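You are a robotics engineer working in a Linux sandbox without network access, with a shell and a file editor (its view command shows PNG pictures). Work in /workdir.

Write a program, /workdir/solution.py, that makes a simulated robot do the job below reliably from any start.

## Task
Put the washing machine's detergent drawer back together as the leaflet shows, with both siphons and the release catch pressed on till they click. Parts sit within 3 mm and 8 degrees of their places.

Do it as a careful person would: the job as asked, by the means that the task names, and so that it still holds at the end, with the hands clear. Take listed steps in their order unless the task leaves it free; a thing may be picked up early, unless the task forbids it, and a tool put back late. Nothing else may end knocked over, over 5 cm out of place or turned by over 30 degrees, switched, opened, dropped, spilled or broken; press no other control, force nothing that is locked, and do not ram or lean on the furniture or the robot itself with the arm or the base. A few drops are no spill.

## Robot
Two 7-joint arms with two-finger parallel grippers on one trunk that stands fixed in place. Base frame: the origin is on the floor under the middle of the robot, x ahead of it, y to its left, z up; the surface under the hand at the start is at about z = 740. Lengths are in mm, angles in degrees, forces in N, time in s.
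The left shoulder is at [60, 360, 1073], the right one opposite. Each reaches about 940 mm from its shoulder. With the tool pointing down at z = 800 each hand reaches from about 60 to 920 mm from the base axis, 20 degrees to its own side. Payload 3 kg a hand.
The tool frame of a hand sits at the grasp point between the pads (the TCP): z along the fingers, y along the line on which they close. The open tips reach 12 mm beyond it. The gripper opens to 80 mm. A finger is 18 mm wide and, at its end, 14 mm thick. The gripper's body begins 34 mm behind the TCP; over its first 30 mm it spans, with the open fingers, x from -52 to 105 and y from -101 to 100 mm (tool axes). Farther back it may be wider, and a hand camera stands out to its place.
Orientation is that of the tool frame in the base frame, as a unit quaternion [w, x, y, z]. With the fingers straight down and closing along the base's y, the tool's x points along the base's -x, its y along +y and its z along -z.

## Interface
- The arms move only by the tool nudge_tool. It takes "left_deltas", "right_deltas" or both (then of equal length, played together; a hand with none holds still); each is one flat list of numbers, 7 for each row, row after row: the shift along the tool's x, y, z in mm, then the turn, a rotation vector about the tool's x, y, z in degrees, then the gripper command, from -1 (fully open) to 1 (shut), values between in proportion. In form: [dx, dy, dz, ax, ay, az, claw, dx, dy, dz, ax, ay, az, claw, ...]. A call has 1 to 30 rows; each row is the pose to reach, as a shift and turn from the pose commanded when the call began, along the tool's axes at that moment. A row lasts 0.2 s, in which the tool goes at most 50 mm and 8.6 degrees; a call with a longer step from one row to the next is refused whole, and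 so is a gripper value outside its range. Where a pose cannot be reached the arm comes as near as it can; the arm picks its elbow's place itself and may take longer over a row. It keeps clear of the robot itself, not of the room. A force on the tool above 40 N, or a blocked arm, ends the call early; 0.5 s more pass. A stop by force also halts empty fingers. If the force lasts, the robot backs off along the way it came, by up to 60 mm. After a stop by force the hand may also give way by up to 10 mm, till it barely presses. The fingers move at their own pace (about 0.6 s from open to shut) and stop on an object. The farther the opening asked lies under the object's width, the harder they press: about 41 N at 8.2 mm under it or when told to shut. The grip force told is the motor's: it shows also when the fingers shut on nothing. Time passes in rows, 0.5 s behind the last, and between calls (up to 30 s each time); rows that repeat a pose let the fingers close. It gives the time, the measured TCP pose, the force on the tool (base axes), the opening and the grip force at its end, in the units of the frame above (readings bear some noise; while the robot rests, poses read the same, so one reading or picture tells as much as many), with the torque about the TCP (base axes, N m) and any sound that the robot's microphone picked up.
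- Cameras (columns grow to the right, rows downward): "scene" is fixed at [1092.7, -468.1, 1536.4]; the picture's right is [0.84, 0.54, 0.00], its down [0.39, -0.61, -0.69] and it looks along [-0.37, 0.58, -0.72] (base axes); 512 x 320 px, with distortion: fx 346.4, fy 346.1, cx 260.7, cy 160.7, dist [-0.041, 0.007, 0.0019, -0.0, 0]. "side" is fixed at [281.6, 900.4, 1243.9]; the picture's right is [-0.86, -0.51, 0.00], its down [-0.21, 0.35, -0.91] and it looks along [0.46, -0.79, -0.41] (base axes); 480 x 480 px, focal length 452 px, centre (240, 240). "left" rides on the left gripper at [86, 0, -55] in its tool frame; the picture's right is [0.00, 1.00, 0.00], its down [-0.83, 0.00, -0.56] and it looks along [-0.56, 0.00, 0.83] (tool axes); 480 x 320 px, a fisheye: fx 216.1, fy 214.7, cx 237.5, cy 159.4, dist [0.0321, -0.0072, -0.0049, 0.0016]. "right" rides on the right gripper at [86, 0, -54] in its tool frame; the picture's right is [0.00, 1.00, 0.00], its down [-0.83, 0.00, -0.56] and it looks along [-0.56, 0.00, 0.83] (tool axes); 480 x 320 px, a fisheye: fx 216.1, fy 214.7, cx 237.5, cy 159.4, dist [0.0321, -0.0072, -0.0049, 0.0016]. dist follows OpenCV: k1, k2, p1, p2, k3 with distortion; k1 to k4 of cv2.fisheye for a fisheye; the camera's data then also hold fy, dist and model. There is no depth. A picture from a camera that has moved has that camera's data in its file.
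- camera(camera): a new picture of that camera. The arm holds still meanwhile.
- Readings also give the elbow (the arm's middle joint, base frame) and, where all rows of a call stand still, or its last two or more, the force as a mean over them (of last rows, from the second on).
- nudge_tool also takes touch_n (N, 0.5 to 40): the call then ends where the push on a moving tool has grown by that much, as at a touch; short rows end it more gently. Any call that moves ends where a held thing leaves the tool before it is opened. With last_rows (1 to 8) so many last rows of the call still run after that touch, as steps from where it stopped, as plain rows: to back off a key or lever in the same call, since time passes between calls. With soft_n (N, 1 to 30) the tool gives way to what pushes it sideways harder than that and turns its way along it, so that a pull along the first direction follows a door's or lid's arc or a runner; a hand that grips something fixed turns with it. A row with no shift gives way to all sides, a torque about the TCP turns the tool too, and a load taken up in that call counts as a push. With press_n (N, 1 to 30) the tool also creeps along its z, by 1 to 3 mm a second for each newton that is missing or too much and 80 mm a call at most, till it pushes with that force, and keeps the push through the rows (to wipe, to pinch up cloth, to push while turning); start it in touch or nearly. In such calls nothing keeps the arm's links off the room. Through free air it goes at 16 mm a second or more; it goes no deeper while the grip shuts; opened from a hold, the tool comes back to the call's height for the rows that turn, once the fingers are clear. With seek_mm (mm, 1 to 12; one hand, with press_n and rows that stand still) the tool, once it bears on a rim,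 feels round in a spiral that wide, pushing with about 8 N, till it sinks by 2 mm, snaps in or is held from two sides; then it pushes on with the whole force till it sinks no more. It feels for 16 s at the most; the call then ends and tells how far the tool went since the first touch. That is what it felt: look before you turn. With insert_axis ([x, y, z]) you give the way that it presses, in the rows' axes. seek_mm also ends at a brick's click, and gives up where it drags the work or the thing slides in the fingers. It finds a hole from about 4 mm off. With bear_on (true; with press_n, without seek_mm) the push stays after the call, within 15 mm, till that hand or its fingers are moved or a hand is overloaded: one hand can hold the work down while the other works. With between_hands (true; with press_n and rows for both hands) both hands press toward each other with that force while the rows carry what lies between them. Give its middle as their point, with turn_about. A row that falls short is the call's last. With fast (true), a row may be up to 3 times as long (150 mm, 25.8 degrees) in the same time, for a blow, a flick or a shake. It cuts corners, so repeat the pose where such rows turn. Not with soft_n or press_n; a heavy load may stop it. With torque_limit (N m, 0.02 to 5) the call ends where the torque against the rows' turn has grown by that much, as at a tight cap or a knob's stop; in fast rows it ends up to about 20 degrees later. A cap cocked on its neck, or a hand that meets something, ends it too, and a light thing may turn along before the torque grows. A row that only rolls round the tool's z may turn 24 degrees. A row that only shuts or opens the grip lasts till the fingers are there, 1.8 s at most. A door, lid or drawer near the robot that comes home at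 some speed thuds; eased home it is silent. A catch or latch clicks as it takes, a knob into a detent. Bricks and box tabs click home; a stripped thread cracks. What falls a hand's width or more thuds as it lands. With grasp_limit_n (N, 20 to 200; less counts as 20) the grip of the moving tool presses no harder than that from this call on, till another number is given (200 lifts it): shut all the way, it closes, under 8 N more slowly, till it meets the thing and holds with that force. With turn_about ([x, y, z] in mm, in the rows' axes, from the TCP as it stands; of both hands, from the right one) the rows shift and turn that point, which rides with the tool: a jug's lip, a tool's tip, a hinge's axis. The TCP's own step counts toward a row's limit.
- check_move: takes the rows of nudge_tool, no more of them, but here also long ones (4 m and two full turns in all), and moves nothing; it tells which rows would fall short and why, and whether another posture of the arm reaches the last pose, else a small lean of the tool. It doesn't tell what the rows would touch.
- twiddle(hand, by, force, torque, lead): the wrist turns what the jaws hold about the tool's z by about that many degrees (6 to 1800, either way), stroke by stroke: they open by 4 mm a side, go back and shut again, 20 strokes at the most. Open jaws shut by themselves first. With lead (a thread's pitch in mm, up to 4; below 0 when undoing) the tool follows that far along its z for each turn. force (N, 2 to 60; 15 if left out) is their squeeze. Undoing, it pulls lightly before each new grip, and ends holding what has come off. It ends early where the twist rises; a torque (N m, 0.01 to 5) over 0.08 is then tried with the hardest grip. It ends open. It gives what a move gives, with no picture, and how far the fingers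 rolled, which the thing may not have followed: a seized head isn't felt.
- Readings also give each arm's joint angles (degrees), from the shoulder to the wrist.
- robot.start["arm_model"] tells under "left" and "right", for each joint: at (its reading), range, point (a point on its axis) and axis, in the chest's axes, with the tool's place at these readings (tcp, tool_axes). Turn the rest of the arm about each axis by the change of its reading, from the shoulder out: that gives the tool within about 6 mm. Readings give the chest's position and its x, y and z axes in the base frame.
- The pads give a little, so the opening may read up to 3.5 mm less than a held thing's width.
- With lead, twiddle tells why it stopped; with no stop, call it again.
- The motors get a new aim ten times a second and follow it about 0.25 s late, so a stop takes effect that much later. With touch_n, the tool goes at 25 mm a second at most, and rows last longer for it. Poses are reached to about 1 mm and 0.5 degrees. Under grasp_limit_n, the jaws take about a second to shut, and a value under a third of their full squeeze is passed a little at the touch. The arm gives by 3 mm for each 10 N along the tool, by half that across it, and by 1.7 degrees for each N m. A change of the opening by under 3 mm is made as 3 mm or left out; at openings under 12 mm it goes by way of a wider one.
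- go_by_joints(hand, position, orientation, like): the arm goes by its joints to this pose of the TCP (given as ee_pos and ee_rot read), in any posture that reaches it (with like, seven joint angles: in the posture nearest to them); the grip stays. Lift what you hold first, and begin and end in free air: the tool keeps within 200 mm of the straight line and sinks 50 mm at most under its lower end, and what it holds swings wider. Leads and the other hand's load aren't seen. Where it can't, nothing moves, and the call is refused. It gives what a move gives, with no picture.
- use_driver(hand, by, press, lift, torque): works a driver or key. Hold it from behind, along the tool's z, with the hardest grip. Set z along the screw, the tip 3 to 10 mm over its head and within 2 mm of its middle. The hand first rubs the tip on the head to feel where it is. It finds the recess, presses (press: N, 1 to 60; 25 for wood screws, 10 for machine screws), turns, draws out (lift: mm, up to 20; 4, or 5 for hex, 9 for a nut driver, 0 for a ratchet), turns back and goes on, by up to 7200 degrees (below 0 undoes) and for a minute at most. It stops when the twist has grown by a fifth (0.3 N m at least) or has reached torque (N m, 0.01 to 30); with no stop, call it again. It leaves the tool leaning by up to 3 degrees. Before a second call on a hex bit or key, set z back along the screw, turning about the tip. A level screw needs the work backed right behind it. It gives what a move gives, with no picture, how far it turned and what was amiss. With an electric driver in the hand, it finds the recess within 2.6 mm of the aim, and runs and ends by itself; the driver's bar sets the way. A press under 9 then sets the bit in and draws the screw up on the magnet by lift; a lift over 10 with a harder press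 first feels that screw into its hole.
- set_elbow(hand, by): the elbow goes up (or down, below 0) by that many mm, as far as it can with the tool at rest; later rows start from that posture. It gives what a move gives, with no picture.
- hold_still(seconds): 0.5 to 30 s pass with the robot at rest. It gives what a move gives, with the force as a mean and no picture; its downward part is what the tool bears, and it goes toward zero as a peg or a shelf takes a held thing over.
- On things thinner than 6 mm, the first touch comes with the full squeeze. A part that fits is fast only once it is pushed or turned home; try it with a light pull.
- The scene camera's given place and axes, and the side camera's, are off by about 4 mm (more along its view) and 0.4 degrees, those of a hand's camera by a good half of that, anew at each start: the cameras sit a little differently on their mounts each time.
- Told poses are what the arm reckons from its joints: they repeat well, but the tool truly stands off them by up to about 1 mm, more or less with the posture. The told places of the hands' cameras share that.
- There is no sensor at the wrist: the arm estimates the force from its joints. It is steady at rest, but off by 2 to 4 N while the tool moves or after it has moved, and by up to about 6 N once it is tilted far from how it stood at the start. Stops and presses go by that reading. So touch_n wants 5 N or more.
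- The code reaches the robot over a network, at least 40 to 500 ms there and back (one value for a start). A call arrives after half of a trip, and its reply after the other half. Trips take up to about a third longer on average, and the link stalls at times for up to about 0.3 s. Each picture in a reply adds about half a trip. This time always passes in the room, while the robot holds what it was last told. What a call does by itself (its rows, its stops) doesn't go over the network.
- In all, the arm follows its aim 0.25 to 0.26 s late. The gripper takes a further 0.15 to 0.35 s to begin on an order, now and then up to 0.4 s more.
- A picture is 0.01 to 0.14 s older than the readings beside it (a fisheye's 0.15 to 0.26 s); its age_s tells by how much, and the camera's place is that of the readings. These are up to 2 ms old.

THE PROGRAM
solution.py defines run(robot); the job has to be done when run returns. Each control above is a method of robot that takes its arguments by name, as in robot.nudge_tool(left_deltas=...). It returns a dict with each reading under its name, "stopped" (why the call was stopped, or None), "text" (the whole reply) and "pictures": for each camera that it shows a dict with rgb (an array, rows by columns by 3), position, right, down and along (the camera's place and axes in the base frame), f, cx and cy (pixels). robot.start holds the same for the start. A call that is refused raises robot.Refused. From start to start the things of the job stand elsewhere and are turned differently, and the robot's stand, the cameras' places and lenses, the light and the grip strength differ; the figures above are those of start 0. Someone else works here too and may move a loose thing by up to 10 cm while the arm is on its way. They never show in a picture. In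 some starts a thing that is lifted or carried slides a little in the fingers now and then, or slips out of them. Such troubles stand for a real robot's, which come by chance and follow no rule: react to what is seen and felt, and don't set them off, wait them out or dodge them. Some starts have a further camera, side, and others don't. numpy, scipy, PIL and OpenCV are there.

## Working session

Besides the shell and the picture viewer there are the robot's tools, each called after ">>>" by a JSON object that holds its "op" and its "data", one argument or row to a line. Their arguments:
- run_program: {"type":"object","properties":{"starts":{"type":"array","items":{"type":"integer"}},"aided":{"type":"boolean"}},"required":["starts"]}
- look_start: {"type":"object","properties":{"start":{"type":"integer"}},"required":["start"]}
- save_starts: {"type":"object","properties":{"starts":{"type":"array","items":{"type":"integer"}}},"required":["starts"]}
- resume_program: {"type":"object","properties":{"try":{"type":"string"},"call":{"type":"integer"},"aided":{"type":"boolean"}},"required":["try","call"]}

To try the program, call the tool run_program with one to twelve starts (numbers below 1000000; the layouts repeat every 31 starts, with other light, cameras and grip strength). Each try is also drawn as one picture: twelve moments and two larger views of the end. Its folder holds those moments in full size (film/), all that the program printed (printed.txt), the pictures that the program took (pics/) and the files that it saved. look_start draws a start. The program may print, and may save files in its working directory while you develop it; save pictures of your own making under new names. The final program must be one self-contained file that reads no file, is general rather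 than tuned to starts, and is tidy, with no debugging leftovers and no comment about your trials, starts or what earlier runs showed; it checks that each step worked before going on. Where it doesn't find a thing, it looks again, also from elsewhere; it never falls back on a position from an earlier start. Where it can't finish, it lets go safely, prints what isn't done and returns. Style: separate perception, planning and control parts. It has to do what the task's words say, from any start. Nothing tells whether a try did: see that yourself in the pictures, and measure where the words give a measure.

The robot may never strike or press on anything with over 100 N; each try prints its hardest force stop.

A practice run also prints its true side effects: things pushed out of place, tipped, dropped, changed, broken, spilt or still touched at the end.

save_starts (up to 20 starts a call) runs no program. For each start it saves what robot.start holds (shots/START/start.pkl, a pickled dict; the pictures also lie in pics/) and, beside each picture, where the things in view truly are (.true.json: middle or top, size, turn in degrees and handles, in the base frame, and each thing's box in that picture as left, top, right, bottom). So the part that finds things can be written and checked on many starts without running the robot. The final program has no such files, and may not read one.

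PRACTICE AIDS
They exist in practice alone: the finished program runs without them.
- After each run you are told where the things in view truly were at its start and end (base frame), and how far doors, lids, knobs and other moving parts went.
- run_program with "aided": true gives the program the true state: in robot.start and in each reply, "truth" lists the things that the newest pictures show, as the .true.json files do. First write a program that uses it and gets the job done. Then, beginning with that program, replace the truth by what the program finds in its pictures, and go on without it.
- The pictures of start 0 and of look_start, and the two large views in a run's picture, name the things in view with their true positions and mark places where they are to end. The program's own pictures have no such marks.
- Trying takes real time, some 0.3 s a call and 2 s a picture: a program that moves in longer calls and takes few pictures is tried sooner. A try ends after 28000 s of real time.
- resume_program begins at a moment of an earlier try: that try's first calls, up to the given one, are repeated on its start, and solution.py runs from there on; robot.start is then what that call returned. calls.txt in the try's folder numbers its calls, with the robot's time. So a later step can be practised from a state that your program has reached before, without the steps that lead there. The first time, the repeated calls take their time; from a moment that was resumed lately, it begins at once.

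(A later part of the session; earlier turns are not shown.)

```bash
cd /workdir && sed -n 440,900p solution.py
```

```text
    def __init__(self, base, sigma, tail=np.eye(4), shape=None):
        self.base, self.sigma, self.tail, self.shape = base, np.array(sigma, float), tail, shape
        self.delta = np.zeros(6)
        self.support = self.count = 0
        self.spread = self.sigma

    @property
    def quality(self):
        """The part of the shape's visible edges that the last fit found in the pictures."""
        return self.support / (self.count + 5)

    @property
    def pivot(self):
        return self.base @ twist(self.delta)

    @property
    def pose(self):
        return self.pivot @ self.tail


def told_pose(picture):
    axes = Rotation.from_matrix(np.column_stack([picture[k] for k in ("right", "down", "along")]))
    return frame(axes.as_matrix(), picture["position"])


class Camera:
    """A hand's camera: its told and its estimated place on the tool, and how the table's colour looks to it."""

    def __init__(self, told):
        self.told = told
        self.mount = Unknown(np.eye(4), (3, 3, 3, 0.3, 0.3, 0.3), told)
        self.table_tints = []

    def calibrate(self, views):
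        """Finds the camera's place from the open fingers, which alone stay sharp in the mean of its views."""
        mean = np.mean([view.rgb for view in views], 0).astype(np.uint8)
        blend, starts = View({**views[0].picture, "rgb": mean}, Camera(self.told), []), []
        for offset in itertools.product(range(-4, 5, 2), range(-4, 5, 2), range(-8, 9, 4)):
            starts.append(Unknown(blend.own.base, self.mount.sigma, shape=OPEN_FINGERS))
            starts[-1].delta[:3] = self.told[:3, :3] @ offset
            fit(starts[-1:], [blend], spans=(5, 3, 2, 1.5))
        fingers = max(starts, key=lambda start: start.quality)
        if fingers.quality > 0.45:
            self.mount = Unknown(inverse(twist(fingers.delta)), (0.1, 0.1, 0.1, 0.12, 0.2, 0.2), self.told)


class View:
    """A picture of a hand's fisheye camera."""
    FIELD = np.radians(61)
    ARM_ERROR = (1, 1, 1, 0.1, 0.1, 0.1)
    # By how many pixels blur and shading may make a thing's whole contour seem wider or narrower.
    HALO = 0.6
    # Log ratios of red to green and of blue to green, less those of the table.
    # Glare and shade make the two blues, and wood, yellow and orange, run into one another.
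    TINTS = {"table": {(0, 0)}, "pale": {(-0.21, 0.24)}, "green": {(-0.72, -0.28)}, "purple": {(0.18, 0.72)},
             "sky": {(-0.48, 0.39), (-0.53, 0.56)}, "blue": {(-0.53, 0.56), (-0.85, 0.72)},
             "wood": {(0.06, -0.24), (0.13, -0.5), (-0.08, -0.38)},
             "warm": {(0.13, -0.5), (-0.08, -0.38), (0.38, -0.32), (0.02, -0.9), (0.33, -0.8)}}

    def __init__(self, picture, camera, limbs):
        self.own = Unknown(told_pose(picture) @ inverse(camera.told), self.ARM_ERROR)
        self.picture, self.camera, self.limbs, self.rgb = picture, camera, limbs, picture["rgb"]
        self.focal = np.array([picture["f"], picture["fy"]])
        self.centre = np.array([picture["cx"], picture["cy"]])
        self.lens = np.r_[np.array(picture["dist"])[::-1], 1]
        smooth = cv2.GaussianBlur(self.rgb.astype(np.float32) / 255, (0, 0), 0.6)
        self.lab = cv2.cvtColor(smooth, cv2.COLOR_RGB2Lab)
        logs = np.log(smooth + 0.03)
        self.tints = logs[..., ::2] - logs[..., 1:2]
        self._shares = None
        self._note_table_tint()

    def _note_table_tint(self):
        points = level_grid((700, 0, TABLE), (250, 450), 20).reshape(-1, 3)
        tints = sample(self.tints, self.project(points[None])[0])[0][self.sees(points)]
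        brown = tints[tints[:, 0] - tints[:, 1] > 0.25]
        if len(brown) > 100:
            self.camera.table_tints.append(np.median(brown, 0))

    def share(self, tint):
        """For each pixel, how likely it is to show that tint rather than another."""
        if self._shares is None:
            tints = self.tints - np.median(self.camera.table_tints or [(0.22, -0.3)], 0).astype(np.float32)
            shades = list(set.union(*self.TINTS.values()))
            merits = np.array([-((tints - np.float32(shade)) ** 2).sum(2) / 0.025 for shade in shades])
            weights = np.exp(merits - merits.max(0))
            shares = dict(zip(shades, 255 * weights / weights.sum(0)))
            self._shares = {name: sum(shares[shade] for shade in own).astype(np.uint8)
                            for name, own in self.TINTS.items()}
        return self._shares[tint]

    @property
    def eye(self):
        return self.pose[:3, 3]

    @property
    def pose(self):
        return self.own.pose @ self.camera.mount.pose

    def project(self, points):
        """The pixels of points, and whether they lie in the picture."""
        local = apply(inverse(self.pose), points)
        radius = np.hypot(local[..., 0], local[..., 1]) + 1e-9
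        angle = np.arctan2(radius, local[..., 2])
        bent = angle * np.polyval(self.lens, angle ** 2)
        pixels = self.centre + self.focal * local[..., :2] * (bent / radius)[..., None]
        inside = (pixels > 3) & (pixels < np.array(self.rgb.shape[1::-1]) - 4)
        return pixels, (angle < self.FIELD) & inside.all(-1)

    def sees(self, points, others=(), margin=1.5):
        """Which points are in the picture and hidden neither by the robot nor by the other solids."""
        seen = self.project(points)[1]
        seen[seen] = unhidden(points[seen], self.eye, (*self.limbs, *others), margin)
        return seen

    def find_edges(self, points, tangent, across, span):
        """How many pixels across each model edge the picture's edge lies, and how clear it is."""
        scale = np.linalg.norm(points - self.eye, axis=1, keepdims=True) / self.focal[0]
        pixel, normal, side = self.project(np.stack([points, points + across * scale, points + tangent * scale]))[0]
        steps = np.arange(-span - 1, span + 1.01, 0.5)
        lines = pixel[:, None] + steps[:, None] * (normal - pixel)[:, None]
        profile = sum(sample(self.lab, lines + k * (side - pixel)[:, None]) for k in (-1, 0, 1)) / 3
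        slope = np.linalg.norm(profile[:, 2:] - profile[:, :-2], axis=2)
        left, peak, right = slope[:, :-2], slope[:, 1:-1], slope[:, 2:]
        merit = np.sqrt(peak) * np.exp(-(steps[2:-2] / span) ** 2) * ((peak > left) & (peak >= right))
        rows, best = np.arange(len(points)), merit.argmax(1)
        left, peak, right = left[rows, best], peak[rows, best], right[rows, best]
        offset = steps[2:-2][best] + 0.25 * np.clip((right - left) / (2 * peak - left - right + 1e-6), -1, 1)
        faint = (profile[..., 0].mean(1) / 14).clip(1.3, 3)
        return offset, (merit.max(1) > 0) * peak ** 2 / (peak ** 2 + faint ** 2), scale


def sample(image, pixels):
    return cv2.remap(image, pixels.astype(np.float32), None, cv2.INTER_LINEAR, borderMode=cv2.BORDER_REPLICATE)


def level_grid(centre, half, cell):
    """A level grid of points around centre; x grows with the column and y with the row."""
    columns, rows = (np.arange(-n, n + 1) * cell for n in np.round(np.broadcast_to(half, 2) / cell).astype(int))
    return np.stack([*np.meshgrid(columns, rows), np.zeros((len(rows), len(columns)))], -1) + centre


def edge_terms(body, view, others, span):
    """The offsets of a body's visible edges in a view, their clarity, their derivatives by the body's pose
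    and by the view's, and which of them are contours."""
    pose = body.pose
    points, tangent, across, contour, index = body.shape.outline(apply(inverse(pose), view.eye))
    points, tangent, across = apply(pose, points), tangent @ pose[:3, :3].T, across @ pose[:3, :3].T
    seen = view.sees(points, others)
    if not seen.any():
        return None
    points, tangent, across = points[seen], tangent[seen], across[seen]
    offset, clarity, scale = view.find_edges(points, tangent, across, span)
    clarity *= np.where(contour[seen] | (body.shape.edges[index[seen], 12] == 0), 1, 0.15)

    def derivative(about):
        moment = np.radians(np.cross(points - about[:3, 3], across))
        return np.c_[across @ about[:3, :3], moment @ about[:3, :3]] / scale
    return offset, clarity, derivative(body.pivot), -derivative(view.own.pivot), contour[seen]


def fit(bodies, views, others=(), spans=(5, 4, 3, 2, 1.5, 1.5), cameras=()):
    """Moves the bodies, and the given unknowns of the views' cameras, till the models' edges meet the pictures'."""
    unknowns = [*bodies, *cameras]
    slot = {id(u): slice(6 * k, 6 * k + 6) for k, u in enumerate(unknowns)}
    prior = np.concatenate([u.sigma for u in unknowns]) ** -2
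    for span in spans:
        matrix, pull = np.diag(prior), -prior * np.concatenate([u.delta for u in unknowns])
        for body in bodies:
            body.support = body.count = 0
            around = [*others, *((b.shape, b.pose) for b in bodies if b is not body)]
            for view in views:
                terms = edge_terms(body, view, around, span)
                if terms is None:
                    continue
                offset, clarity, by_body, by_camera, contour = terms
                jacobian = np.zeros((len(offset), len(prior)))
                for unknown, block in ((body, by_body), (view.own, by_camera), (view.camera.mount, by_camera)):
                    if id(unknown) in slot:
                        jacobian[:, slot[id(unknown)]] = block
                rest = offset
                for _ in range(2):
                    weights = clarity / (1 + (rest / (0.5 * span)) ** 2) ** 2
                    halo = weights * contour / (weights @ contour + View.HALO ** -2)
                    rest = offset - contour * (halo @ offset).clip(-View.HALO, View.HALO)
                weighted = jacobian.T * weights
                weighted -= np.outer(weighted @ contour, halo)
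                matrix += weighted @ jacobian
                pull += weighted @ offset
                body.support += clarity @ np.exp(-rest ** 2)
                body.count += len(offset)
        covariance = np.linalg.inv(matrix)
        step = covariance @ pull
        for unknown in unknowns:
            unknown.delta = unknown.delta + step[slot[id(unknown)]]
            unknown.spread = np.sqrt(np.diag(covariance)[slot[id(unknown)]])


class Patch:
    """A level piece of the room as one view shows it: how far each cell speaks for a tint or against it.

    others are (shape, pose, tint) of known things. Cells on those of a like tint or of none say nothing,
    and cells on the rest say nothing against it. Bluish things look pale where they blur into the table."""
    NEUTRAL = 0.4

    def __init__(self, view, tint, centre, half, cell, others):
        self.eye, self.centre, self.cell = view.eye, np.asarray(centre, float), cell
        grid = level_grid(centre, half, cell)
        self.size = grid.shape[:2]
        coarse = cv2.resize(grid, None, fx=1 / 3, fy=1 / 3, interpolation=cv2.INTER_AREA)
        distance, height = np.linalg.norm(self.eye - coarse, axis=2), self.eye[2] - self.centre[2]
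        seen = view.sees(coarse.reshape(-1, 3), margin=4).reshape(distance.shape) & (height > 0.27 * distance)
        weight = seen * (height / 250 * (250 / distance) ** 3).clip(0, 1.5)
        self.weight = cv2.resize(weight.astype(np.float32), self.size[::-1])
        self.value = sample(view.share(tint), view.project(grid)[0]) / np.float32(255) - self.NEUTRAL
        for shape, pose, other in others:
            if np.linalg.norm(apply(pose, shape.middle) - centre) < shape.radius + np.max(half) * 1.5 + 100:
                covered = cv2.dilate(self.silhouette(shape, pose, self.size), np.ones((3, 3), np.uint8)) > 0
                alike = other is None or not View.TINTS[tint].isdisjoint(View.TINTS[other])
                alike |= tint == "pale" and other in ("sky", "blue", "purple")
                self.weight[covered & ((self.value < 0) | alike)] = 0

    def silhouette(self, shape, pose, size):
        mask = np.zeros(size, np.uint8)
        for hull in shape.hulls:
            rays = apply(pose, hull) - self.eye
            points = self.eye + rays * (self.centre[2] - self.eye[2]) / np.minimum(rays[:, 2:], -5)
            cells = (points - self.centre)[:, :2] / self.cell + (np.array(size[::-1]) - 1) / 2
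            cv2.fillConvexPoly(mask, cv2.convexHull(np.round(cells.clip(-3000, 3000) * 8).astype(np.int32)), 1, shift=3)
        return mask


@dataclass
class Guess:
    """A pose of a thing, with the evidence of its tint, how much more of that tint its silhouette shows than the
    margin around it, the part of its edges that the pictures show, and the part that has its tint on the inside."""
    pose: np.ndarray
    evidence: float
    contrast: float = 0.0
    edges: float = 0.0
    skin: float = 0.0

    @property
    def merit(self):
        return self.evidence * (self.edges * self.skin + 0.02) ** 2

    @property
    def sound(self):
        return self.contrast > 0.25 and self.edges > 0.31 and self.skin > 0.2


def patches_around(thing, poses, reach, views, others, grain=1.0):
    """What the views show within reach of a thing, with the cells' size and how many of them the thing may cover."""
    shape, corners = thing.shape, np.vstack([apply(pose, thing.shape.corners) for pose in poses])
    cell = grain * max(1.2, shape.radius / 35)
    half = int((shape.radius + np.ptp(corners[:, 2])) / cell)
    middle, extent = apply(poses[0], shape.middle), (half + np.ceil(reach / cell)) * cell
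    patches = [Patch(view, thing.tint, middle, extent, cell, others)
               for view in views if view.project(corners)[1].any()]
    return patches, cell, 2 * half + 1


def slide(thing, poses, reach, views, others, rises=(0,), grain=1.0):
    """For each of some poses with about the same middle, the best guess within reach and at one of the rises."""
    patches, cell, size = patches_around(thing, poses, reach, views, others, grain)
    sights = [patch.eye - patch.centre for patch in patches]
    parallaxes = [[np.round(sight[1::-1] / (sight[2] - rise) * rise / cell).astype(int) for sight in sights]
                  for rise in rises]
    guesses = []
    for pose in poses:
        masks = [patch.silhouette(thing.shape, pose, (size, size)).astype(np.float32) for patch in patches]
        maps = [cv2.matchTemplate(patch.value * patch.weight, mask, cv2.TM_CCORR)
                for patch, mask in zip(patches, masks)]
        evidence = np.array([sum((np.roll(*pair, (0, 1)) for pair in zip(maps, row)), np.zeros((1, 1)))
                             for row in parallaxes])
        level, *cells = np.unravel_index(evidence.argmax(), evidence.shape)
        row, column = (np.array(cells) - evidence.shape[1] // 2) * cell
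        guesses.append(Guess(shift(column, row, rises[level]) @ pose, evidence.max() * cell ** 2))
    return guesses


def appraise(thing, pose, views, others):
    """How well the views' tints agree with a thing at pose."""
    patches, cell, _ = patches_around(thing, [pose], 8, views, others)
    sums = np.zeros((2, 2))
    for patch in patches:
        outside = cv2.distanceTransform(1 - patch.silhouette(thing.shape, pose, patch.size), cv2.DIST_L2, 3)
        for k, cells in enumerate((outside == 0, (outside > 2) & (outside < 7))):
            sums[k] += patch.weight[cells] @ (patch.value[cells] + Patch.NEUTRAL), patch.weight[cells].sum()
    inner, outer = sums[:, 0] / (sums[:, 1] + 5)
    return Guess(pose, (sums[0, 0] - Patch.NEUTRAL * sums[0, 1]) * cell ** 2, inner - outer)


def poll(tint, low, high, height, views, others, cell):
    """A level grid between the corners low and high, and how far the views agree that each point shows the tint."""
    centre, half = (*np.add(low, high) / 2, height), np.abs(np.subtract(high, low)) / 2 + cell
    patches = [Patch(view, tint, centre, half, cell, others) for view in views]
    votes = sum(patch.value * patch.weight for patch in patches) / (sum(patch.weight for patch in patches) + 0.1)
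    return level_grid(centre, half, cell), votes


def table_top(views):
    """The near right and the far left corner of the table."""
    grid, votes = poll("table", (280, -950), (1100, 950), TABLE, views, [], 10)
    xs, ys = grid[0, :, 0], grid[:, 0, 1]
    off_x = xs[np.percentile(votes[np.abs(ys) < 400], 70, axis=0) < 0.1]
    off_y = ys[np.percentile(votes[:, (xs > 440) & (xs < 900)], 65, axis=1) < 0.1]
    return (np.array([off_x[off_x < 500].max(initial=xs[0]), off_y[off_y < -400].max(initial=ys[0])]),
            np.array([xs[-1], off_y[off_y > 400].min(initial=ys[-1])]))


def blobs(thing, low, high, heights, views, others):
    """A few places between the corners low and high, at those heights, where the views agree on the thing's tint."""
    cell, places = 6, []
    grids, votes = zip(*(poll(thing.tint, low, high, TABLE + height, views, others, cell) for height in heights))
    grids = np.array(grids)
    blur = 0.25 * thing.shape.radius / cell
    votes = np.array([cv2.GaussianBlur(np.maximum(level, -0.1), (0, 0), blur) for level in votes])
    while len(places) < 3 and votes.max() > 0.02:
        places.append(grids[np.unravel_index(votes.argmax(), votes.shape)])
        votes[np.linalg.norm((grids - places[-1])[..., :2], axis=3) < thing.shape.radius + 15] = -1
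    return places


def best_views(views, place, count=3):
    """The views that show the surroundings of a place best."""
    points = place + 25 * circle(8)
    return sorted(views, key=lambda view: np.linalg.norm(view.eye - place) / (view.sees(points).mean() + 0.01))[:count]


def spun(pose, shape, angle, axis=Z):
    """The pose turned about an axis through the shape's middle."""
    middle = apply(pose, shape.middle)
    return shift(middle) @ turn(axis, angle) @ shift(-middle) @ pose


def on_level(shape, pose, play=5.0, tilt=0.2):
    """The unknown pose of a thing that rests about at pose."""
    pivot = shift(apply(pose, shape.middle))
    return Unknown(pivot, (play, play, max(0.8, 2 * tilt), tilt, tilt, play), inverse(pivot) @ pose, shape)


def upright(pose):
    """The nearest pose that stands level on the table."""
    return shift(*pose[:2, 3], TABLE) @ turn(Z, heading(pose[:3, 0]))


def least_quality(shape):
    """The part of a shape's edges that a view has to confirm; the shell's parallel walls fit some also elsewhere."""
    return 0.41 if shape is SHELL else 0.28


def climb(body, views, others, steps):
    """The body, or a clearly better fit a few small steps away; edges that run side by side make for false fits."""
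    steps, best = np.array(steps, float), body
    for _ in range(5):
        rivals = [Unknown(best.pivot @ twist(step), np.maximum(1.5 * steps, body.sigma), body.tail, body.shape)
                  for step in (*np.diag(steps), *np.diag(-steps)) if step.any()]
        for rival in rivals:
            fit([rival], views, others, spans=(3, 2, 1.5, 1.5))
        rival = max(rivals, key=lambda rival: rival.quality)
        if rival.quality < best.quality + 0.012:
            break
        best = rival
    return best if best.quality > body.quality + 0.03 + 0.7 / np.sqrt(body.count + 5) else body


def skin(thing, pose, views, others):
    """The part of a thing's visible edges that has its tint on the inside."""
    shares = []
    for view in views:
        points, _, across, contour, _ = thing.shape.outline(apply(inverse(pose), view.eye))
        points = apply(pose, points - 1.5 * across * contour[:, None])
        shares += list(sample(view.share(thing.tint), view.project(points[None])[0])[0][view.sees(points, others)])
    return np.mean(shares or 0) / 255


def polish(thing, pose, views, others, play=5.0, tilt=0.2):
    """The guess that comes of fitting the thing's edges, beginning at pose."""
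    body = on_level(thing.shape, pose, play, tilt)
    fit([body], views, others, spans=(6, 5, 4, 3, 2, 1.5, 1.5))
    guess = appraise(thing, body.pose, views, others)
    guess.edges, guess.skin = body.quality, skin(thing, body.pose, views, others)
    return guess


def bore_side(pose, view, others):
    """Above zero where the view shows a siphon's bore at its bottom, below zero where at its top.

    An end has the bore if it gets lighter outward, on nearly all sides, at the bore's radius rather than at its rim."""
    side = 1 if apply(inverse(pose), view.eye)[2] < 0 else -1
    end = (0, 0, SIPHON.size[2] * (side < 0))
    offset = view.eye - apply(pose, end)
    facing = -side * unit(offset) @ pose[:3, 2]
    if facing < 0.5 or view.sees(apply(pose, end + 7 * circle(16)), others).mean() < 0.9:
        return 0.0
    centres = level_grid(end, 1.5, 0.75).reshape(-1, 1, 3)
    rings = np.array([sample(view.lab, view.project(apply(pose, centres + radius * circle(16)))[0])[..., 0]
                      for radius in (3.5, 6, 7.5)])
    inner, outer = np.diff(rings, axis=0) / (rings[1:] + 5)
    step = np.percentile(inner - 0.6 * np.maximum(outer, 0), 30, axis=1).max()
    return side * np.clip(step / 0.06 - 1, -1, 1) * min(1, facing * 250 / np.linalg.norm(offset)) ** 3


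def refine(thing, pose, reach, views, others):
    """The best guess for a thing that lies within reach of pose and is turned by a few degrees at most."""
    guesses = slide(thing, [spun(pose, thing.shape, angle) for angle in range(-9, 10, 3)], reach, views, others)
    return polish(thing, max(guesses, key=lambda guess: guess.evidence).pose, views, others)


def search(thing, place, views, others):
    """The best guess for a thing that rests near place, in any of its ways."""
    shape, guesses = thing.shape, []
    for k, rest in enumerate(thing.rests):
        pose = shift(*place[:2], TABLE + (0 if thing.stands or k else SLOT_FLOOR)) @ rest
        span = 360 / thing.fold if abs(rest[2, 2]) > 0.999 else 360
        poses = [spun(pose, shape, angle) for angle in np.arange(0, span, 12)]
        found = slide(thing, poses, 0.6 * shape.radius + 8, views, others)
        best = int(np.argmax([guess.evidence for guess in found]))
        guesses += [found[best], found[best - len(found) // 2]] if span == 360 else [found[best]]
    most = max(guess.evidence for guess in guesses)
    poses = [guess.pose for guess in guesses if guess.evidence >= most - 0.3 * abs(most)]
    guesses = [refine(thing, pose, 0.1 * shape.radius + 3, views, others) for pose in poses]
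    return max(guesses, key=lambda guess: guess.merit)


def search_askew(thing, place, views, others):
    """Guesses for a thing near place that may lie in any way, on or against other things."""
    shape, downs = thing.shape, sphere(100)
    tilts = [tipping(down) @ shift(-shape.middle) for down in downs[heading(downs.T) % 360 < 360 / thing.fold]]
    poses = [shift(*place[:2], TABLE + 26) @ turn(Z, angle) @ tilt for tilt in tilts for angle in range(0, 360, 15)]
    found = slide(thing, poses, shape.radius + 10, views, others, rises=range(-20, 33, 4), grain=2)
    starts, guesses = [], []
    for guess in sorted(found, key=lambda guess: -guess.evidence):
        twins = guess.pose @ np.array(thing.twins)
        if len(starts) < 14 and not any(apart(twin, start)[1] < 28 for start in starts for twin in twins):
            starts.append(guess.pose)
    for pose in starts:
        for angle in (9, 5):
            poses = [pose, *(spun(pose, shape, angle, axis) for axis in sphere(16))]
            found = slide(thing, poses, 8, views, others, rises=(0, -2, 2, -4, 4))
            pose = max(found, key=lambda guess: guess.evidence).pose
        guesses.append(polish(thing, pose, views, others, tilt=3))
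    return guesses


def grain(view, solids):
    """For each pixel, the sharp edge that none of the solids explains, as a vector with twice the edge's angle."""
    light = np.log(view.lab[..., 0] + 8)
    slope = np.dstack([cv2.Sobel(light, -1, 1, 0), cv2.Sobel(light, -1, 0, 1)])
    along = (slope - median_filter(slope, (9, 9, 1))) @ (1j, -1)
    doubled = along ** 2 / (np.abs(along) ** 2 + 0.09)
    image = np.dstack([doubled.real, doubled.imag]).astype(np.float32)
    for shape, pose, _ in solids:
        points, tangents, *_ = shape.outline(apply(inverse(pose), view.eye))
        ends = apply(pose, np.stack([points - 2 * tangents, points + 2 * tangents], 1))
        pixels = view.project(ends[view.sees(ends.mean(1), solids, -0.5)])[0]
        cv2.polylines(image, np.round(8 * pixels).astype(np.int32), False, 0, 3, shift=3)
    return cv2.GaussianBlur(image, (0, 0), 1.3)
```

```bash
cd /workdir && sed -n 900,1330p solution.py
```

```text
def edge_field(slabs, views, solids):
    """For each point of each slab, the quadratic form that tells how well the views show an edge along a direction."""
    field = np.zeros((*slabs.shape, 3), np.float32)
    for view in views:
        image = grain(view, solids)
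        for points, forms in zip(slabs, field):
            pixels, *ends = view.project(np.array([points, points + X, points + Y, points + Z]))[0]
            steps = (ends - pixels) @ (1, 1j)
            seen = view.sees(points.reshape(-1, 3), solids, 0).reshape(points.shape[:2]) & (points[..., 2] > TABLE)
            weights = seen * (sample(image, pixels) @ (1, -1j)) / (np.abs(steps) ** 2).sum(0)
            forms += np.einsum("ab,iab,jab->abij", weights, steps, steps).real
    return field / len(views)


def comb(centre, half, cell, views, solids):
    """Guesses for the sieve in a box around the pose centre, one for each of many turns, the best first."""
    margin, counts = int(PLATE.radius / cell) + 1, np.round(np.divide(half, cell)).astype(int)
    grid = np.stack(np.meshgrid(*(np.arange(-n, n + 1) * cell for n in counts + margin), indexing="ij"), -1)
    field = edge_field(apply(centre, grid), views, solids).reshape(-1, 9)
    guesses, (nx, ny, nz) = [], 2 * counts + 1
    for down, angle in itertools.product(sphere(260), range(0, 180, 15)):
        pose, total = inverse(tipping(down)) @ turn(Z, angle) @ shift(-PLATE.middle), 0
        for points, direction in zip(SIEVE_LINES, np.float32(pose[:3, 1:3].T)):
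            shown = (field @ np.outer(direction, direction).ravel()).reshape(grid.shape[:3])
            cells = np.round(apply(pose, points) / cell).astype(int) + margin
            total += sum(shown[x:x + nx, y:y + ny, z:z + nz] for x, y, z in cells)
        offset = (np.unravel_index(total.argmax(), total.shape) - counts) * cell
        guesses.append(Guess(centre @ shift(offset) @ pose, total.max()))
    return sorted(guesses, key=lambda guess: -guess.evidence)


def plausibility(thing, pose, solids, usual=True):
    """A factor that is low where a thing would stick in the table or other solids, or lie askew without support."""
    gap = thing.shape.blocks(pose @ np.array(thing.twins)).gaps(as_blocks(solids), 10).min(1).max()
    depth = max(0, -gap, TABLE - apply(pose, thing.shape.corners)[:, 2].min())
    return (1 if usual else 0.77 if gap < 5 else 0.5) / (1 + (depth / 4) ** 2)


def alike(thing, pose, distance, angle):
    """Whether a thing is within that distance and angle of a pose."""
    middle = shift(thing.shape.middle)
    return bool(np.all(np.less(apart(pose @ middle, thing.pose @ middle), (distance, angle))))


class Scene:
    """What is known about the things on the table; a thing's pose is None while it is lost."""

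    def __init__(self):
        self.shell, self.parts, self.block, self.leaflet = catalogue()
        # The order of the search: distinct tints before faint ones, and large things before small ones.
        others = sorted([*self.parts, self.block], key=lambda t: (t.tint in ("pale", "wood"), -t.shape.radius))
        self.things = [self.shell, *others]
        self.seated = {}
        self.low, self.high = np.array([420.0, -750.0]), np.array([1100.0, 750.0])

    @property
    def due(self):
        """The part whose turn it is."""
        return next((part for part in self.parts if part not in self.seated), None)

    def load(self, thing):
        """The thing and what goes along with it."""
        return [thing, *(self.seated if thing is self.shell else ())]

    @staticmethod
    def rests_on(thing, other):
        """Whether a thing's middle is over or within the other."""
        offset = apply(inverse(other.pose), thing.middle) - other.shape.middle
        return np.all(np.abs(offset[:2]) < other.shape.size[:2] / 2)

    def solids(self, *without):
        """The shape, pose and tint of each known thing."""
        solids = [(t.shape, t.pose, t.tint) for t in self.things if t.pose is not None and t not in without]
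        if self.leaflet.pose is not None:
            solids += [(LEAFLET_BOARD, self.leaflet.pose @ LEAFLET_LEAN, None), (LEAFLET_FOOT, self.leaflet.pose, None)]
        return solids

    def backdrop(self, *without):
        """The solids, the coloured discs in the shell and the floor around the table."""
        (x, right), left = self.low + 10, self.high[1] - 10
        floor = Shape([(x - 150, x, right, left, -1, 0), (x - 150, 1200, right - 150, right, -1, 0),
                       (x - 150, 1200, left, left + 150, -1, 0)])
        others = [*self.solids(*without), (floor, shift(0, 0, TABLE), None)]
        if self.shell.pose is not None and self.shell not in without:
            others += [(DISC, self.shell.pose @ part.seat, part.tint) for part in self.parts if part.shape is SIPHON]
        return others

    def put(self, thing, pose):
        """Notes a thing's pose; the shell takes its seated parts along."""
        thing.pose = pose
        if thing is self.shell:
            for part, seat in self.seated.items():
                part.pose = None if pose is None else pose @ seat

    def chart(self, views):
        """Finds the table's edges, the leaflet and all the things, and how the cameras sit on their mounts."""
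        cameras = list(dict.fromkeys(view.camera for view in views))
        for camera in cameras:
            camera.calibrate([view for view in views if view.camera is camera])
        self.low, self.high = table_top(views)
        guesses = [guess for y in (-260, 0, 260) for guess in
                   slide(self.leaflet, [shift(970, y, TABLE) @ turn(Z, a) for a in range(-21, 22, 3)], 130, views, [])]
        face = on_level(LEAFLET_FACE, max(guesses, key=lambda guess: guess.evidence).pose @ LEAFLET_LEAN, play=15)
        fit([face], views, spans=(14, 12, 10, 8, 6, 4, 3, 2))
        self.leaflet.pose = face.pose @ inverse(LEAFLET_LEAN)
        for things in (self.things[:2], self.things[2:]):
            for thing in things:
                self.locate(thing, views)
            known = [thing for thing in self.things if thing.pose is not None]
            bodies = [on_level(thing.shape, thing.pose) for thing in known]
            fit([face, *bodies], views, spans=(5, 4, 3, 2, 1.5),
                cameras=[*(view.own for view in views), *(camera.mount for camera in cameras)])
            self.leaflet.pose = face.pose @ inverse(LEAFLET_LEAN)
            for thing, body in zip(known, bodies):
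                thing.pose = body.pose

    def sightings(self, thing, views, centre=None, reach=170, heights=(8, 22, 36, 50)):
        """Where the views may show a thing, around centre or on the whole table."""
        low, high = self.low + 15, self.high - 15
        if centre is not None:
            low, high = np.maximum(low, centre[:2] - reach), np.minimum(high, centre[:2] + reach)
        return blobs(thing, low, high, heights, views, self.backdrop(thing))

    def hints(self, thing):
        """Poses that the other things suggest, since the plates may stand in the block's slots."""
        if thing is self.block:
            plates = [part.pose for part in self.parts if part.shape is PLATE and part.pose is not None]
            return [upright(pose) @ shift(slot[0, 3], 0, 0) for pose in plates for slot in SLOTS]
        if thing.shape is PLATE and self.block.pose is not None:
            return [self.block.pose @ slot for slot in SLOTS]
        return []

    def locate(self, thing, views, centre=None):
        """Looks for a thing that rests on the table in one of its usual ways. Returns whether it was found."""
        others, solids = self.backdrop(thing), self.solids(thing)
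        guesses = [polish(thing, pose, best_views(views, pose[:3, 3]), others) for pose in self.hints(thing)]
        for place in self.sightings(thing, views, centre, heights=[min(thing.shape.middle[2], 30)]):
            if not any(guess.sound and guess.edges > 0.5 for guess in guesses):
                guesses.append(search(thing, place, best_views(views, place), others))
        guesses = [guess for guess in guesses if guess.sound]
        if guesses:
            self.put(thing, max(guesses, key=lambda guess: guess.merit * plausibility(thing, guess.pose, solids)).pose)
            thing.facing = 0.0
        return bool(guesses)

    def scrutinise(self, part, views, place):
        """Looks for a part that may lie in any way in close views of a place. Returns whether it was found."""
        others, solids = self.backdrop(part), self.solids(part)
        place, *_ = *self.sightings(part, views, place, 40), place
        usual = search(part, place, views, others)
        guesses = [guess for guess in (usual, *search_askew(part, place, views, others)) if guess.sound]
        merits = [guess.merit * plausibility(part, guess.pose, solids, guess is usual) for guess in guesses]
        if guesses:
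            part.pose, part.facing = guesses[np.argmax(merits)].pose, 0.0
            if part.shape is SIPHON and abs(part.pose[2, 2]) < 0.95:
                part.pose = part.pose @ turn(Z, heading(-part.pose[2]))
            self._bed(part)
            self._orient(part, views, others)
        return bool(guesses)

    def _bed(self, part):
        """Makes a part's pose exact if it rests on the shell's floor in one of its usual ways."""
        if self.shell.pose is not None and self.rests_on(part, self.shell):
            for rest in (rest @ twin for rest in part.rests for twin in part.twins):
                yaw = heading((part.pose @ inverse(rest))[:3, 0])
                pose = shift(*part.middle[:2], TABLE + SHELL_FLOOR) @ turn(Z, yaw) @ rest
                if alike(part, pose, 3, 6):
                    part.pose = pose

    def _register(self, views):
        """Fits the shell and the views to one another. Returns the solids of the shell and its load."""
        shell = on_level(SHELL, upright(self.shell.pose))
        fit([shell], views, self.solids(self.shell), spans=(6, 4, 3, 2), cameras=[view.own for view in views])
        if shell.quality > least_quality(SHELL):
            self.put(self.shell, shell.pose)
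        return [(thing.shape, thing.pose, thing.tint) for thing in self.load(self.shell)]

    def traces(self, views):
        """A few places in and on the shell where the views show edges like the sieve's."""
        solids, places = self._register(views), []
        for guess in comb(self.shell.pose @ shift(0, 0, 32), (125, 80, 24), 4, views, solids):
            middle = apply(guess.pose, PLATE.middle)
            if all(np.linalg.norm(middle - place) > 45 for place in places):
                places.append(middle)
        return places[:3]

    def make_out(self, sieve, views, places):
        """Looks for the sieve by its edges in close views of the places. Returns whether it was found."""
        solids, most = self._register(views), 0.85
        for place in places:
            near = best_views(views, place, 6)
            starts = comb(shift(place), (32, 32, 32), 2.7, near, solids)[:300]
            starts.sort(key=lambda start: -start.evidence * plausibility(sieve, start.pose, solids) ** 0.2)
            for start in starts[:20]:
                guess = polish(sieve, start.pose, near, solids, tilt=5)
                merit = start.evidence * guess.edges * plausibility(sieve, guess.pose, solids, False) ** 0.3
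                if merit > most and guess.edges > least_quality(PLATE) and guess.skin > 0.7:
                    most, sieve.pose = merit, guess.pose
                    self._bed(sieve)
        return sieve.pose is not None

    def doubts(self, thing, views):
        """Whether the views have a thing's place in sight, and don't show it there."""
        others, points = self.backdrop(thing), apply(thing.pose, thing.shape.corners)
        views = [view for view in best_views(views, thing.middle) if view.sees(points, others, 0).mean() > 0.4]
        if not views or np.linalg.norm(views[0].eye - thing.middle) > 420:
            return False
        guess = polish(thing, thing.pose, views, others, play=1.5)
        return not guess.sound

    @staticmethod
    def _orient(thing, views, others):
        """Weighs which way round a reversible thing is, and reverses its pose if need be."""
        if thing.reversal is not None:
            thing.facing = min(thing.facing + sum(bore_side(thing.pose, view, others) for view in views), 1.5)
            if thing.facing < 0:
                thing.pose, thing.facing = thing.pose @ thing.reversal, -thing.facing

    def track(self, thing, view):
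        """Renews a thing's pose from a close view. Returns whether that shows it about where it was."""
        others = self.backdrop(thing)
        guess = polish(thing, thing.pose, [view], others, play=1.5)
        moved = refine(thing, thing.pose, 20, [view], others)
        if moved.sound and moved.edges > guess.edges + 0.12:
            guess = moved
        if guess.edges < least_quality(thing.shape) or guess.skin < 0.13:
            return False
        self.put(thing, guess.pose)
        self._orient(thing, [view], others)
        return True

    def gauge(self, hold, tool, views, with_shell=False):
        """Measures how a thing sits in the hand and, if asked, where the shell is; the hand's own view comes first.

        Returns whether they show clearly."""
        thing = hold.thing
        others = self.solids(thing, *([self.shell] if with_shell else []))
        bodies = [on_level(SHELL, upright(self.shell.pose))] if with_shell else []
        cameras = [view.own for view in views[1:]]
        if with_shell:
            fit(bodies, views, [*others, (thing.shape, tool @ hold.grasp)], spans=(8, 6, 4))
            fit(bodies, views, [*others, (thing.shape, tool @ hold.grasp)], spans=(4, 3, 2), cameras=cameras)
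        around = [*others, *((body.shape, body.pose) for body in bodies)]
        # The cover may swivel on its round cup, and the catch may roll on its narrow rim.
        axis, most = (hold.grasp[:3, 2], 9) if thing.shape is COVER else (np.cross(Y, hold.grasp[:3, 2]), 18)

        def attempt(side, drop, swing, swivel=0, sigma=(4, 0.3, 4, 2, 4.5, 2), spans=(6, 5, 4, 3, 2, 1.5)):
            down = unit(0.01 * Z - tool[2, :3] * (1, 0, 1))
            slid = shift(side * np.cross(Y, down) + drop * down) @ turn(Y, swing)
            turned = shift(10 * Z) @ turn(axis, swivel) @ shift(-10 * Z)
            body = Unknown(tool, sigma, slid @ turned @ hold.grasp, thing.shape)
            fit([body], views, around, spans)
            return body.quality * (0.4 + 0.6 * skin(thing, body.pose, views, around)), body
        merit, held = attempt(0, 0, 0, 0, (1, 0.3, 1, 0.5, 1.5, 0.5), (3.5, 3, 2, 1.5))
        starts = [(0, 0)] if merit > 0.42 else [(0, 0), (-5, 0), (5, 0), (0, -12), (0, 12)]
        attempts = [attempt(side, drop, swing) for side, swing in starts for drop in range(-3, 16, 3)]
        if thing.shape in (COVER, CATCH) and merit < 0.5:
            attempts += [attempt(side, drop, 0, swivel, spans=(4, 3, 2, 1.5))
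                         for side, drop, swivel in itertools.product((-2, 2), (0, 3, 6), np.linspace(-most, most, 10))]
        best, slid = max(attempts, key=lambda pair: pair[0])
        if best > merit + 0.02 + 1 / len(views) / np.sqrt(held.count + 5):
            held = slid
        bodies.insert(0, climb(held, views, around, (2, 0, 2, 1.5, 3, 1.5)) if cameras else held)
        fit(bodies, views, others, spans=(2, 1.5, 1.5, 1.2), cameras=cameras)
        if any(body.quality < least_quality(body.shape) for body in bodies):
            return False
        if skin(thing, bodies[0].pose, views, around) < 0.18:
            return False
        thing.pose = bodies[0].pose
        self._orient(thing, views, around)
        hold.grasp = inverse(tool) @ thing.pose
        if with_shell:
            self.put(self.shell, bodies[1].pose)
        return True

    def sits(self, part, seat, views, tolerance):
        """Measures a released part and the shell. Returns whether the part is in its seat,
        or None if the views don't show it clearly near there."""
        shell, others = on_level(SHELL, upright(self.shell.pose)), self.solids(part, self.shell)
        cameras, around = [view.own for view in views[1:]], [*others, (part.shape, self.shell.pose @ seat)]
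        fit([shell], views, around, spans=(6, 4, 3, 2), cameras=cameras)
        shell = climb(shell, views, around, (2.5, 2.5, 0, 0, 0, 1.5))
        starts = [on_level(part.shape, raised(shell.pose @ seat, height), 1, 1)
                  for height in np.arange(0, part.entry + 3, 3.5)]
        for start in starts:
            fit([start], views, [*others, (SHELL, shell.pose)], spans=(3, 2, 1.5))
        body = max(starts, key=lambda start: start.quality + 0.06 * (start is starts[0]))
        # Parts that are pale like the shell, or small, show less clearly.
        quality, contrast = (0.27, -np.inf) if part.tint == "pale" or part.clicks else (0.42, 0.65)
        if body.quality < quality:
            body = climb(body, views, [*others, (SHELL, shell.pose)], (2.5, 2.5, 2.5, 2, 2, 2.5))
        fit([body, shell], views, others, spans=(2, 1.5, 1.5), cameras=cameras)
        if body.quality < quality or shell.quality < least_quality(SHELL):
            return None
        self.put(self.shell, shell.pose)
        if appraise(part, body.pose, views, self.backdrop(part)).contrast < contrast:
            return None
        part.pose = body.pose
        return alike(part, shell.pose @ seat, tolerance, np.degrees(3.5 / part.shape.radius))


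# ======================================================================================
# Planning
# ======================================================================================

HAND_GAPS = np.array([1.2] * FINGER_BOXES + [3.5] * 5 + [8.0] * 2)
LINK_GAP = 15.0


class Setback(Exception):
    """A step did not work out; the job looks again and plans anew."""


class Arm:
    """The kinematics of one arm, for many joint vectors or poses at a time."""
    RELAXED = np.array([0, 10, 0, 115, 0, 55, 0.0])
    STIFFNESS = np.array([0.05, 0, 1, 0, 0.25, 0, 0])
    STRETCHED = 26.0

    def __init__(self, model, chest):
        self.reference, self.limits = np.array(model["at"]), np.array(model["range"])
        self.points, self.axes = apply(chest, model["point"]), unit(model["axis"]) @ chest[:3, :3].T
        self.tool = chest @ frame(Rotation.from_matrix(np.transpose(model["tool_axes"])).as_matrix(), model["tcp"])
        self.shoulder, elbow, wrist = self.points[[1, 3, 5]]

        def link(index, start, end, side, half_width, half_depth):
            along = unit(end - start)
            side = unit(side - along * (side @ along))
            pose = frame(np.column_stack([along, side, np.cross(along, side)]), (start + end) / 2)
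            half = np.linalg.norm(end - start) / 2
            return index, pose, Shape([(-half, half, -half_width, half_width, -half_depth, half_depth)])
        forearm, offset = unit(wrist - elbow), unit(np.cross(self.axes[5], self.axes[6]))
        offset *= np.sign(offset @ (self.points[6] - wrist))
        self.links = [link(2, self.shoulder, elbow + 60 * unit(elbow - self.shoulder), self.axes[3], 110, 75),
                      link(4, elbow - 60 * forearm, wrist + 50 * forearm, self.axes[5], 115, 55),
                      link(5, wrist - 45 * offset, wrist + 135 * offset, self.axes[5], 55, 65)]

    def chain(self, joints):
        """How each link has moved from the reference posture, as an array (n, 7, 4, 4)."""
        turns = np.radians(np.atleast_2d(joints) - self.reference)[..., None] * self.axes
        moves = np.tile(np.eye(4), (*turns.shape[:2], 1, 1))
        moves[..., :3, :3] = Rotation.from_rotvec(turns.reshape(-1, 3)).as_matrix().reshape(-1, 7, 3, 3)
        moves[..., :3, 3] = self.points - np.einsum("nkij,kj->nki", moves[..., :3, :3], self.points)
        for k in range(1, 7):
            moves[:, k] = moves[:, k - 1] @ moves[:, k]
        return moves

    def forward(self, joints):
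        return self.chain(joints)[:, 6] @ self.tool

    def solids(self, joints):
        """The links' shapes, each with its pose or poses."""
        moves = self.chain(joints).reshape(*np.shape(joints), 4, 4)
        return [(shape, moves[..., k, :, :] @ pose) for k, pose, shape in self.links]

    def _guess(self, poses):
        joints = np.tile(self.RELAXED, (len(poses), 1))
        joints[:, 0] = self.axes[0, 2] * heading((poses[:, :3, 3] - 150 * poses[:, :3, 2] - self.shoulder).T)
        change = self.forward(joints)[:, :3, :3].transpose(0, 2, 1) @ poses[:, :3, :3]
        roll = heading((change[:, 0, 0] + change[:, 1, 1], change[:, 1, 0] - change[:, 0, 1]))
        middle = self.limits[6].mean()
        joints[:, 6] = middle + wrap(roll * np.sign(self.axes[6] @ self.tool[:3, 2]) - middle)
        return joints

    def solve(self, poses, seeds=None, margin=8, relaxed=True):
        """Joint angles for tool poses, relaxed or near the seeds, and which poses they reach within their limits."""
        joints = self._guess(poses) if seeds is None else np.array(seeds, float)
        low, high = self.limits.T + [[margin], [-margin]]
        low[3] = self.STRETCHED + margin
        for iteration in range(24):
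            moves = self.chain(joints)
            tool = moves[:, 6] @ self.tool
            axes = np.einsum("nkij,kj->nki", moves[..., :3, :3], self.axes)
            points = np.einsum("nkij,kj->nki", moves[..., :3, :3], self.points) + moves[..., :3, 3]
            jacobian = np.concatenate([np.cross(axes, tool[:, None, :3, 3] - points) / 300, axes], 2)
            turned = Rotation.from_matrix(poses[:, :3, :3] @ tool[:, :3, :3].transpose(0, 2, 1)).as_rotvec()
            error = np.c_[(poses[:, :3, 3] - tool[:, :3, 3]) / 300, turned]
            solver = jacobian @ np.linalg.inv(jacobian.transpose(0, 2, 1) @ jacobian + 1e-3 * np.eye(6))
            ease = np.radians(self.RELAXED - joints) * self.STIFFNESS * (relaxed and iteration < 16)
            step = ease + np.einsum("nki,ni->nk", solver, error - np.einsum("nki,nk->ni", jacobian, ease))
            step /= np.maximum(1, np.abs(step).max(1, keepdims=True) / 0.4)
            joints = np.clip(joints + np.degrees(step), low, high)
        return joints, np.linalg.norm(error, axis=1) < 0.004

    def discomfort(self, joints):
        """The cost of postures that are near a joint's limit, stretched out or twisted."""
        room = np.minimum(joints - self.limits[:, 0], self.limits[:, 1] - joints)
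        limits = np.exp((22 - room) / 9).sum(1)
        stretch = (np.maximum(65 - joints[:, 3], 0) / 22) ** 2
        return limits + stretch + (joints[:, 2] / 70) ** 2 + (joints[:, 4] / 100) ** 2


@dataclass
class Hold:
    """A thing in a hand: grasp is its pose in the tool's frame; with no chances left to pass it on, it is put aside."""
    hand: str
    thing: Thing
    grasp: np.ndarray
    width: float
    chances: int = 2


@dataclass
class Way:
    """Where a thing goes next with one of some grasps: home to its seat, into a taker's hold, or onto the table."""
    cost: float = np.inf
    index: int = None
    pose: np.ndarray = None
    home: bool = False
    taker: Hold = None


def slant(tools, widths):
    """The cost of each tool pose's tilt; infinite where the hand would touch the table."""
    tilt = np.degrees(np.arccos(np.clip(-tools[:, 2, 2], -1, 1)))
    free = tilt < 75
    widths = np.broadcast_to(widths, len(tools))
    free[free] = (hand_blocks(tools[free], widths[free]).lowest() > TABLE + HAND_GAPS).all(1)
    return np.where(free, (tilt / 30) ** 2, np.inf)


def skewing(tools, offset, lean, slew):
    """How each tool stands off its pose, in its own frame: along its x, turned about its x and about the vertical."""
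    skews = np.tile(shift(offset, 0, 0), (len(tools), 1, 1))
    skews[:, :3, :3] = Rotation.from_rotvec(lean * X + slew * tools[:, 2, :3], degrees=True).as_matrix()
    return skews


def span(width, skew):
```

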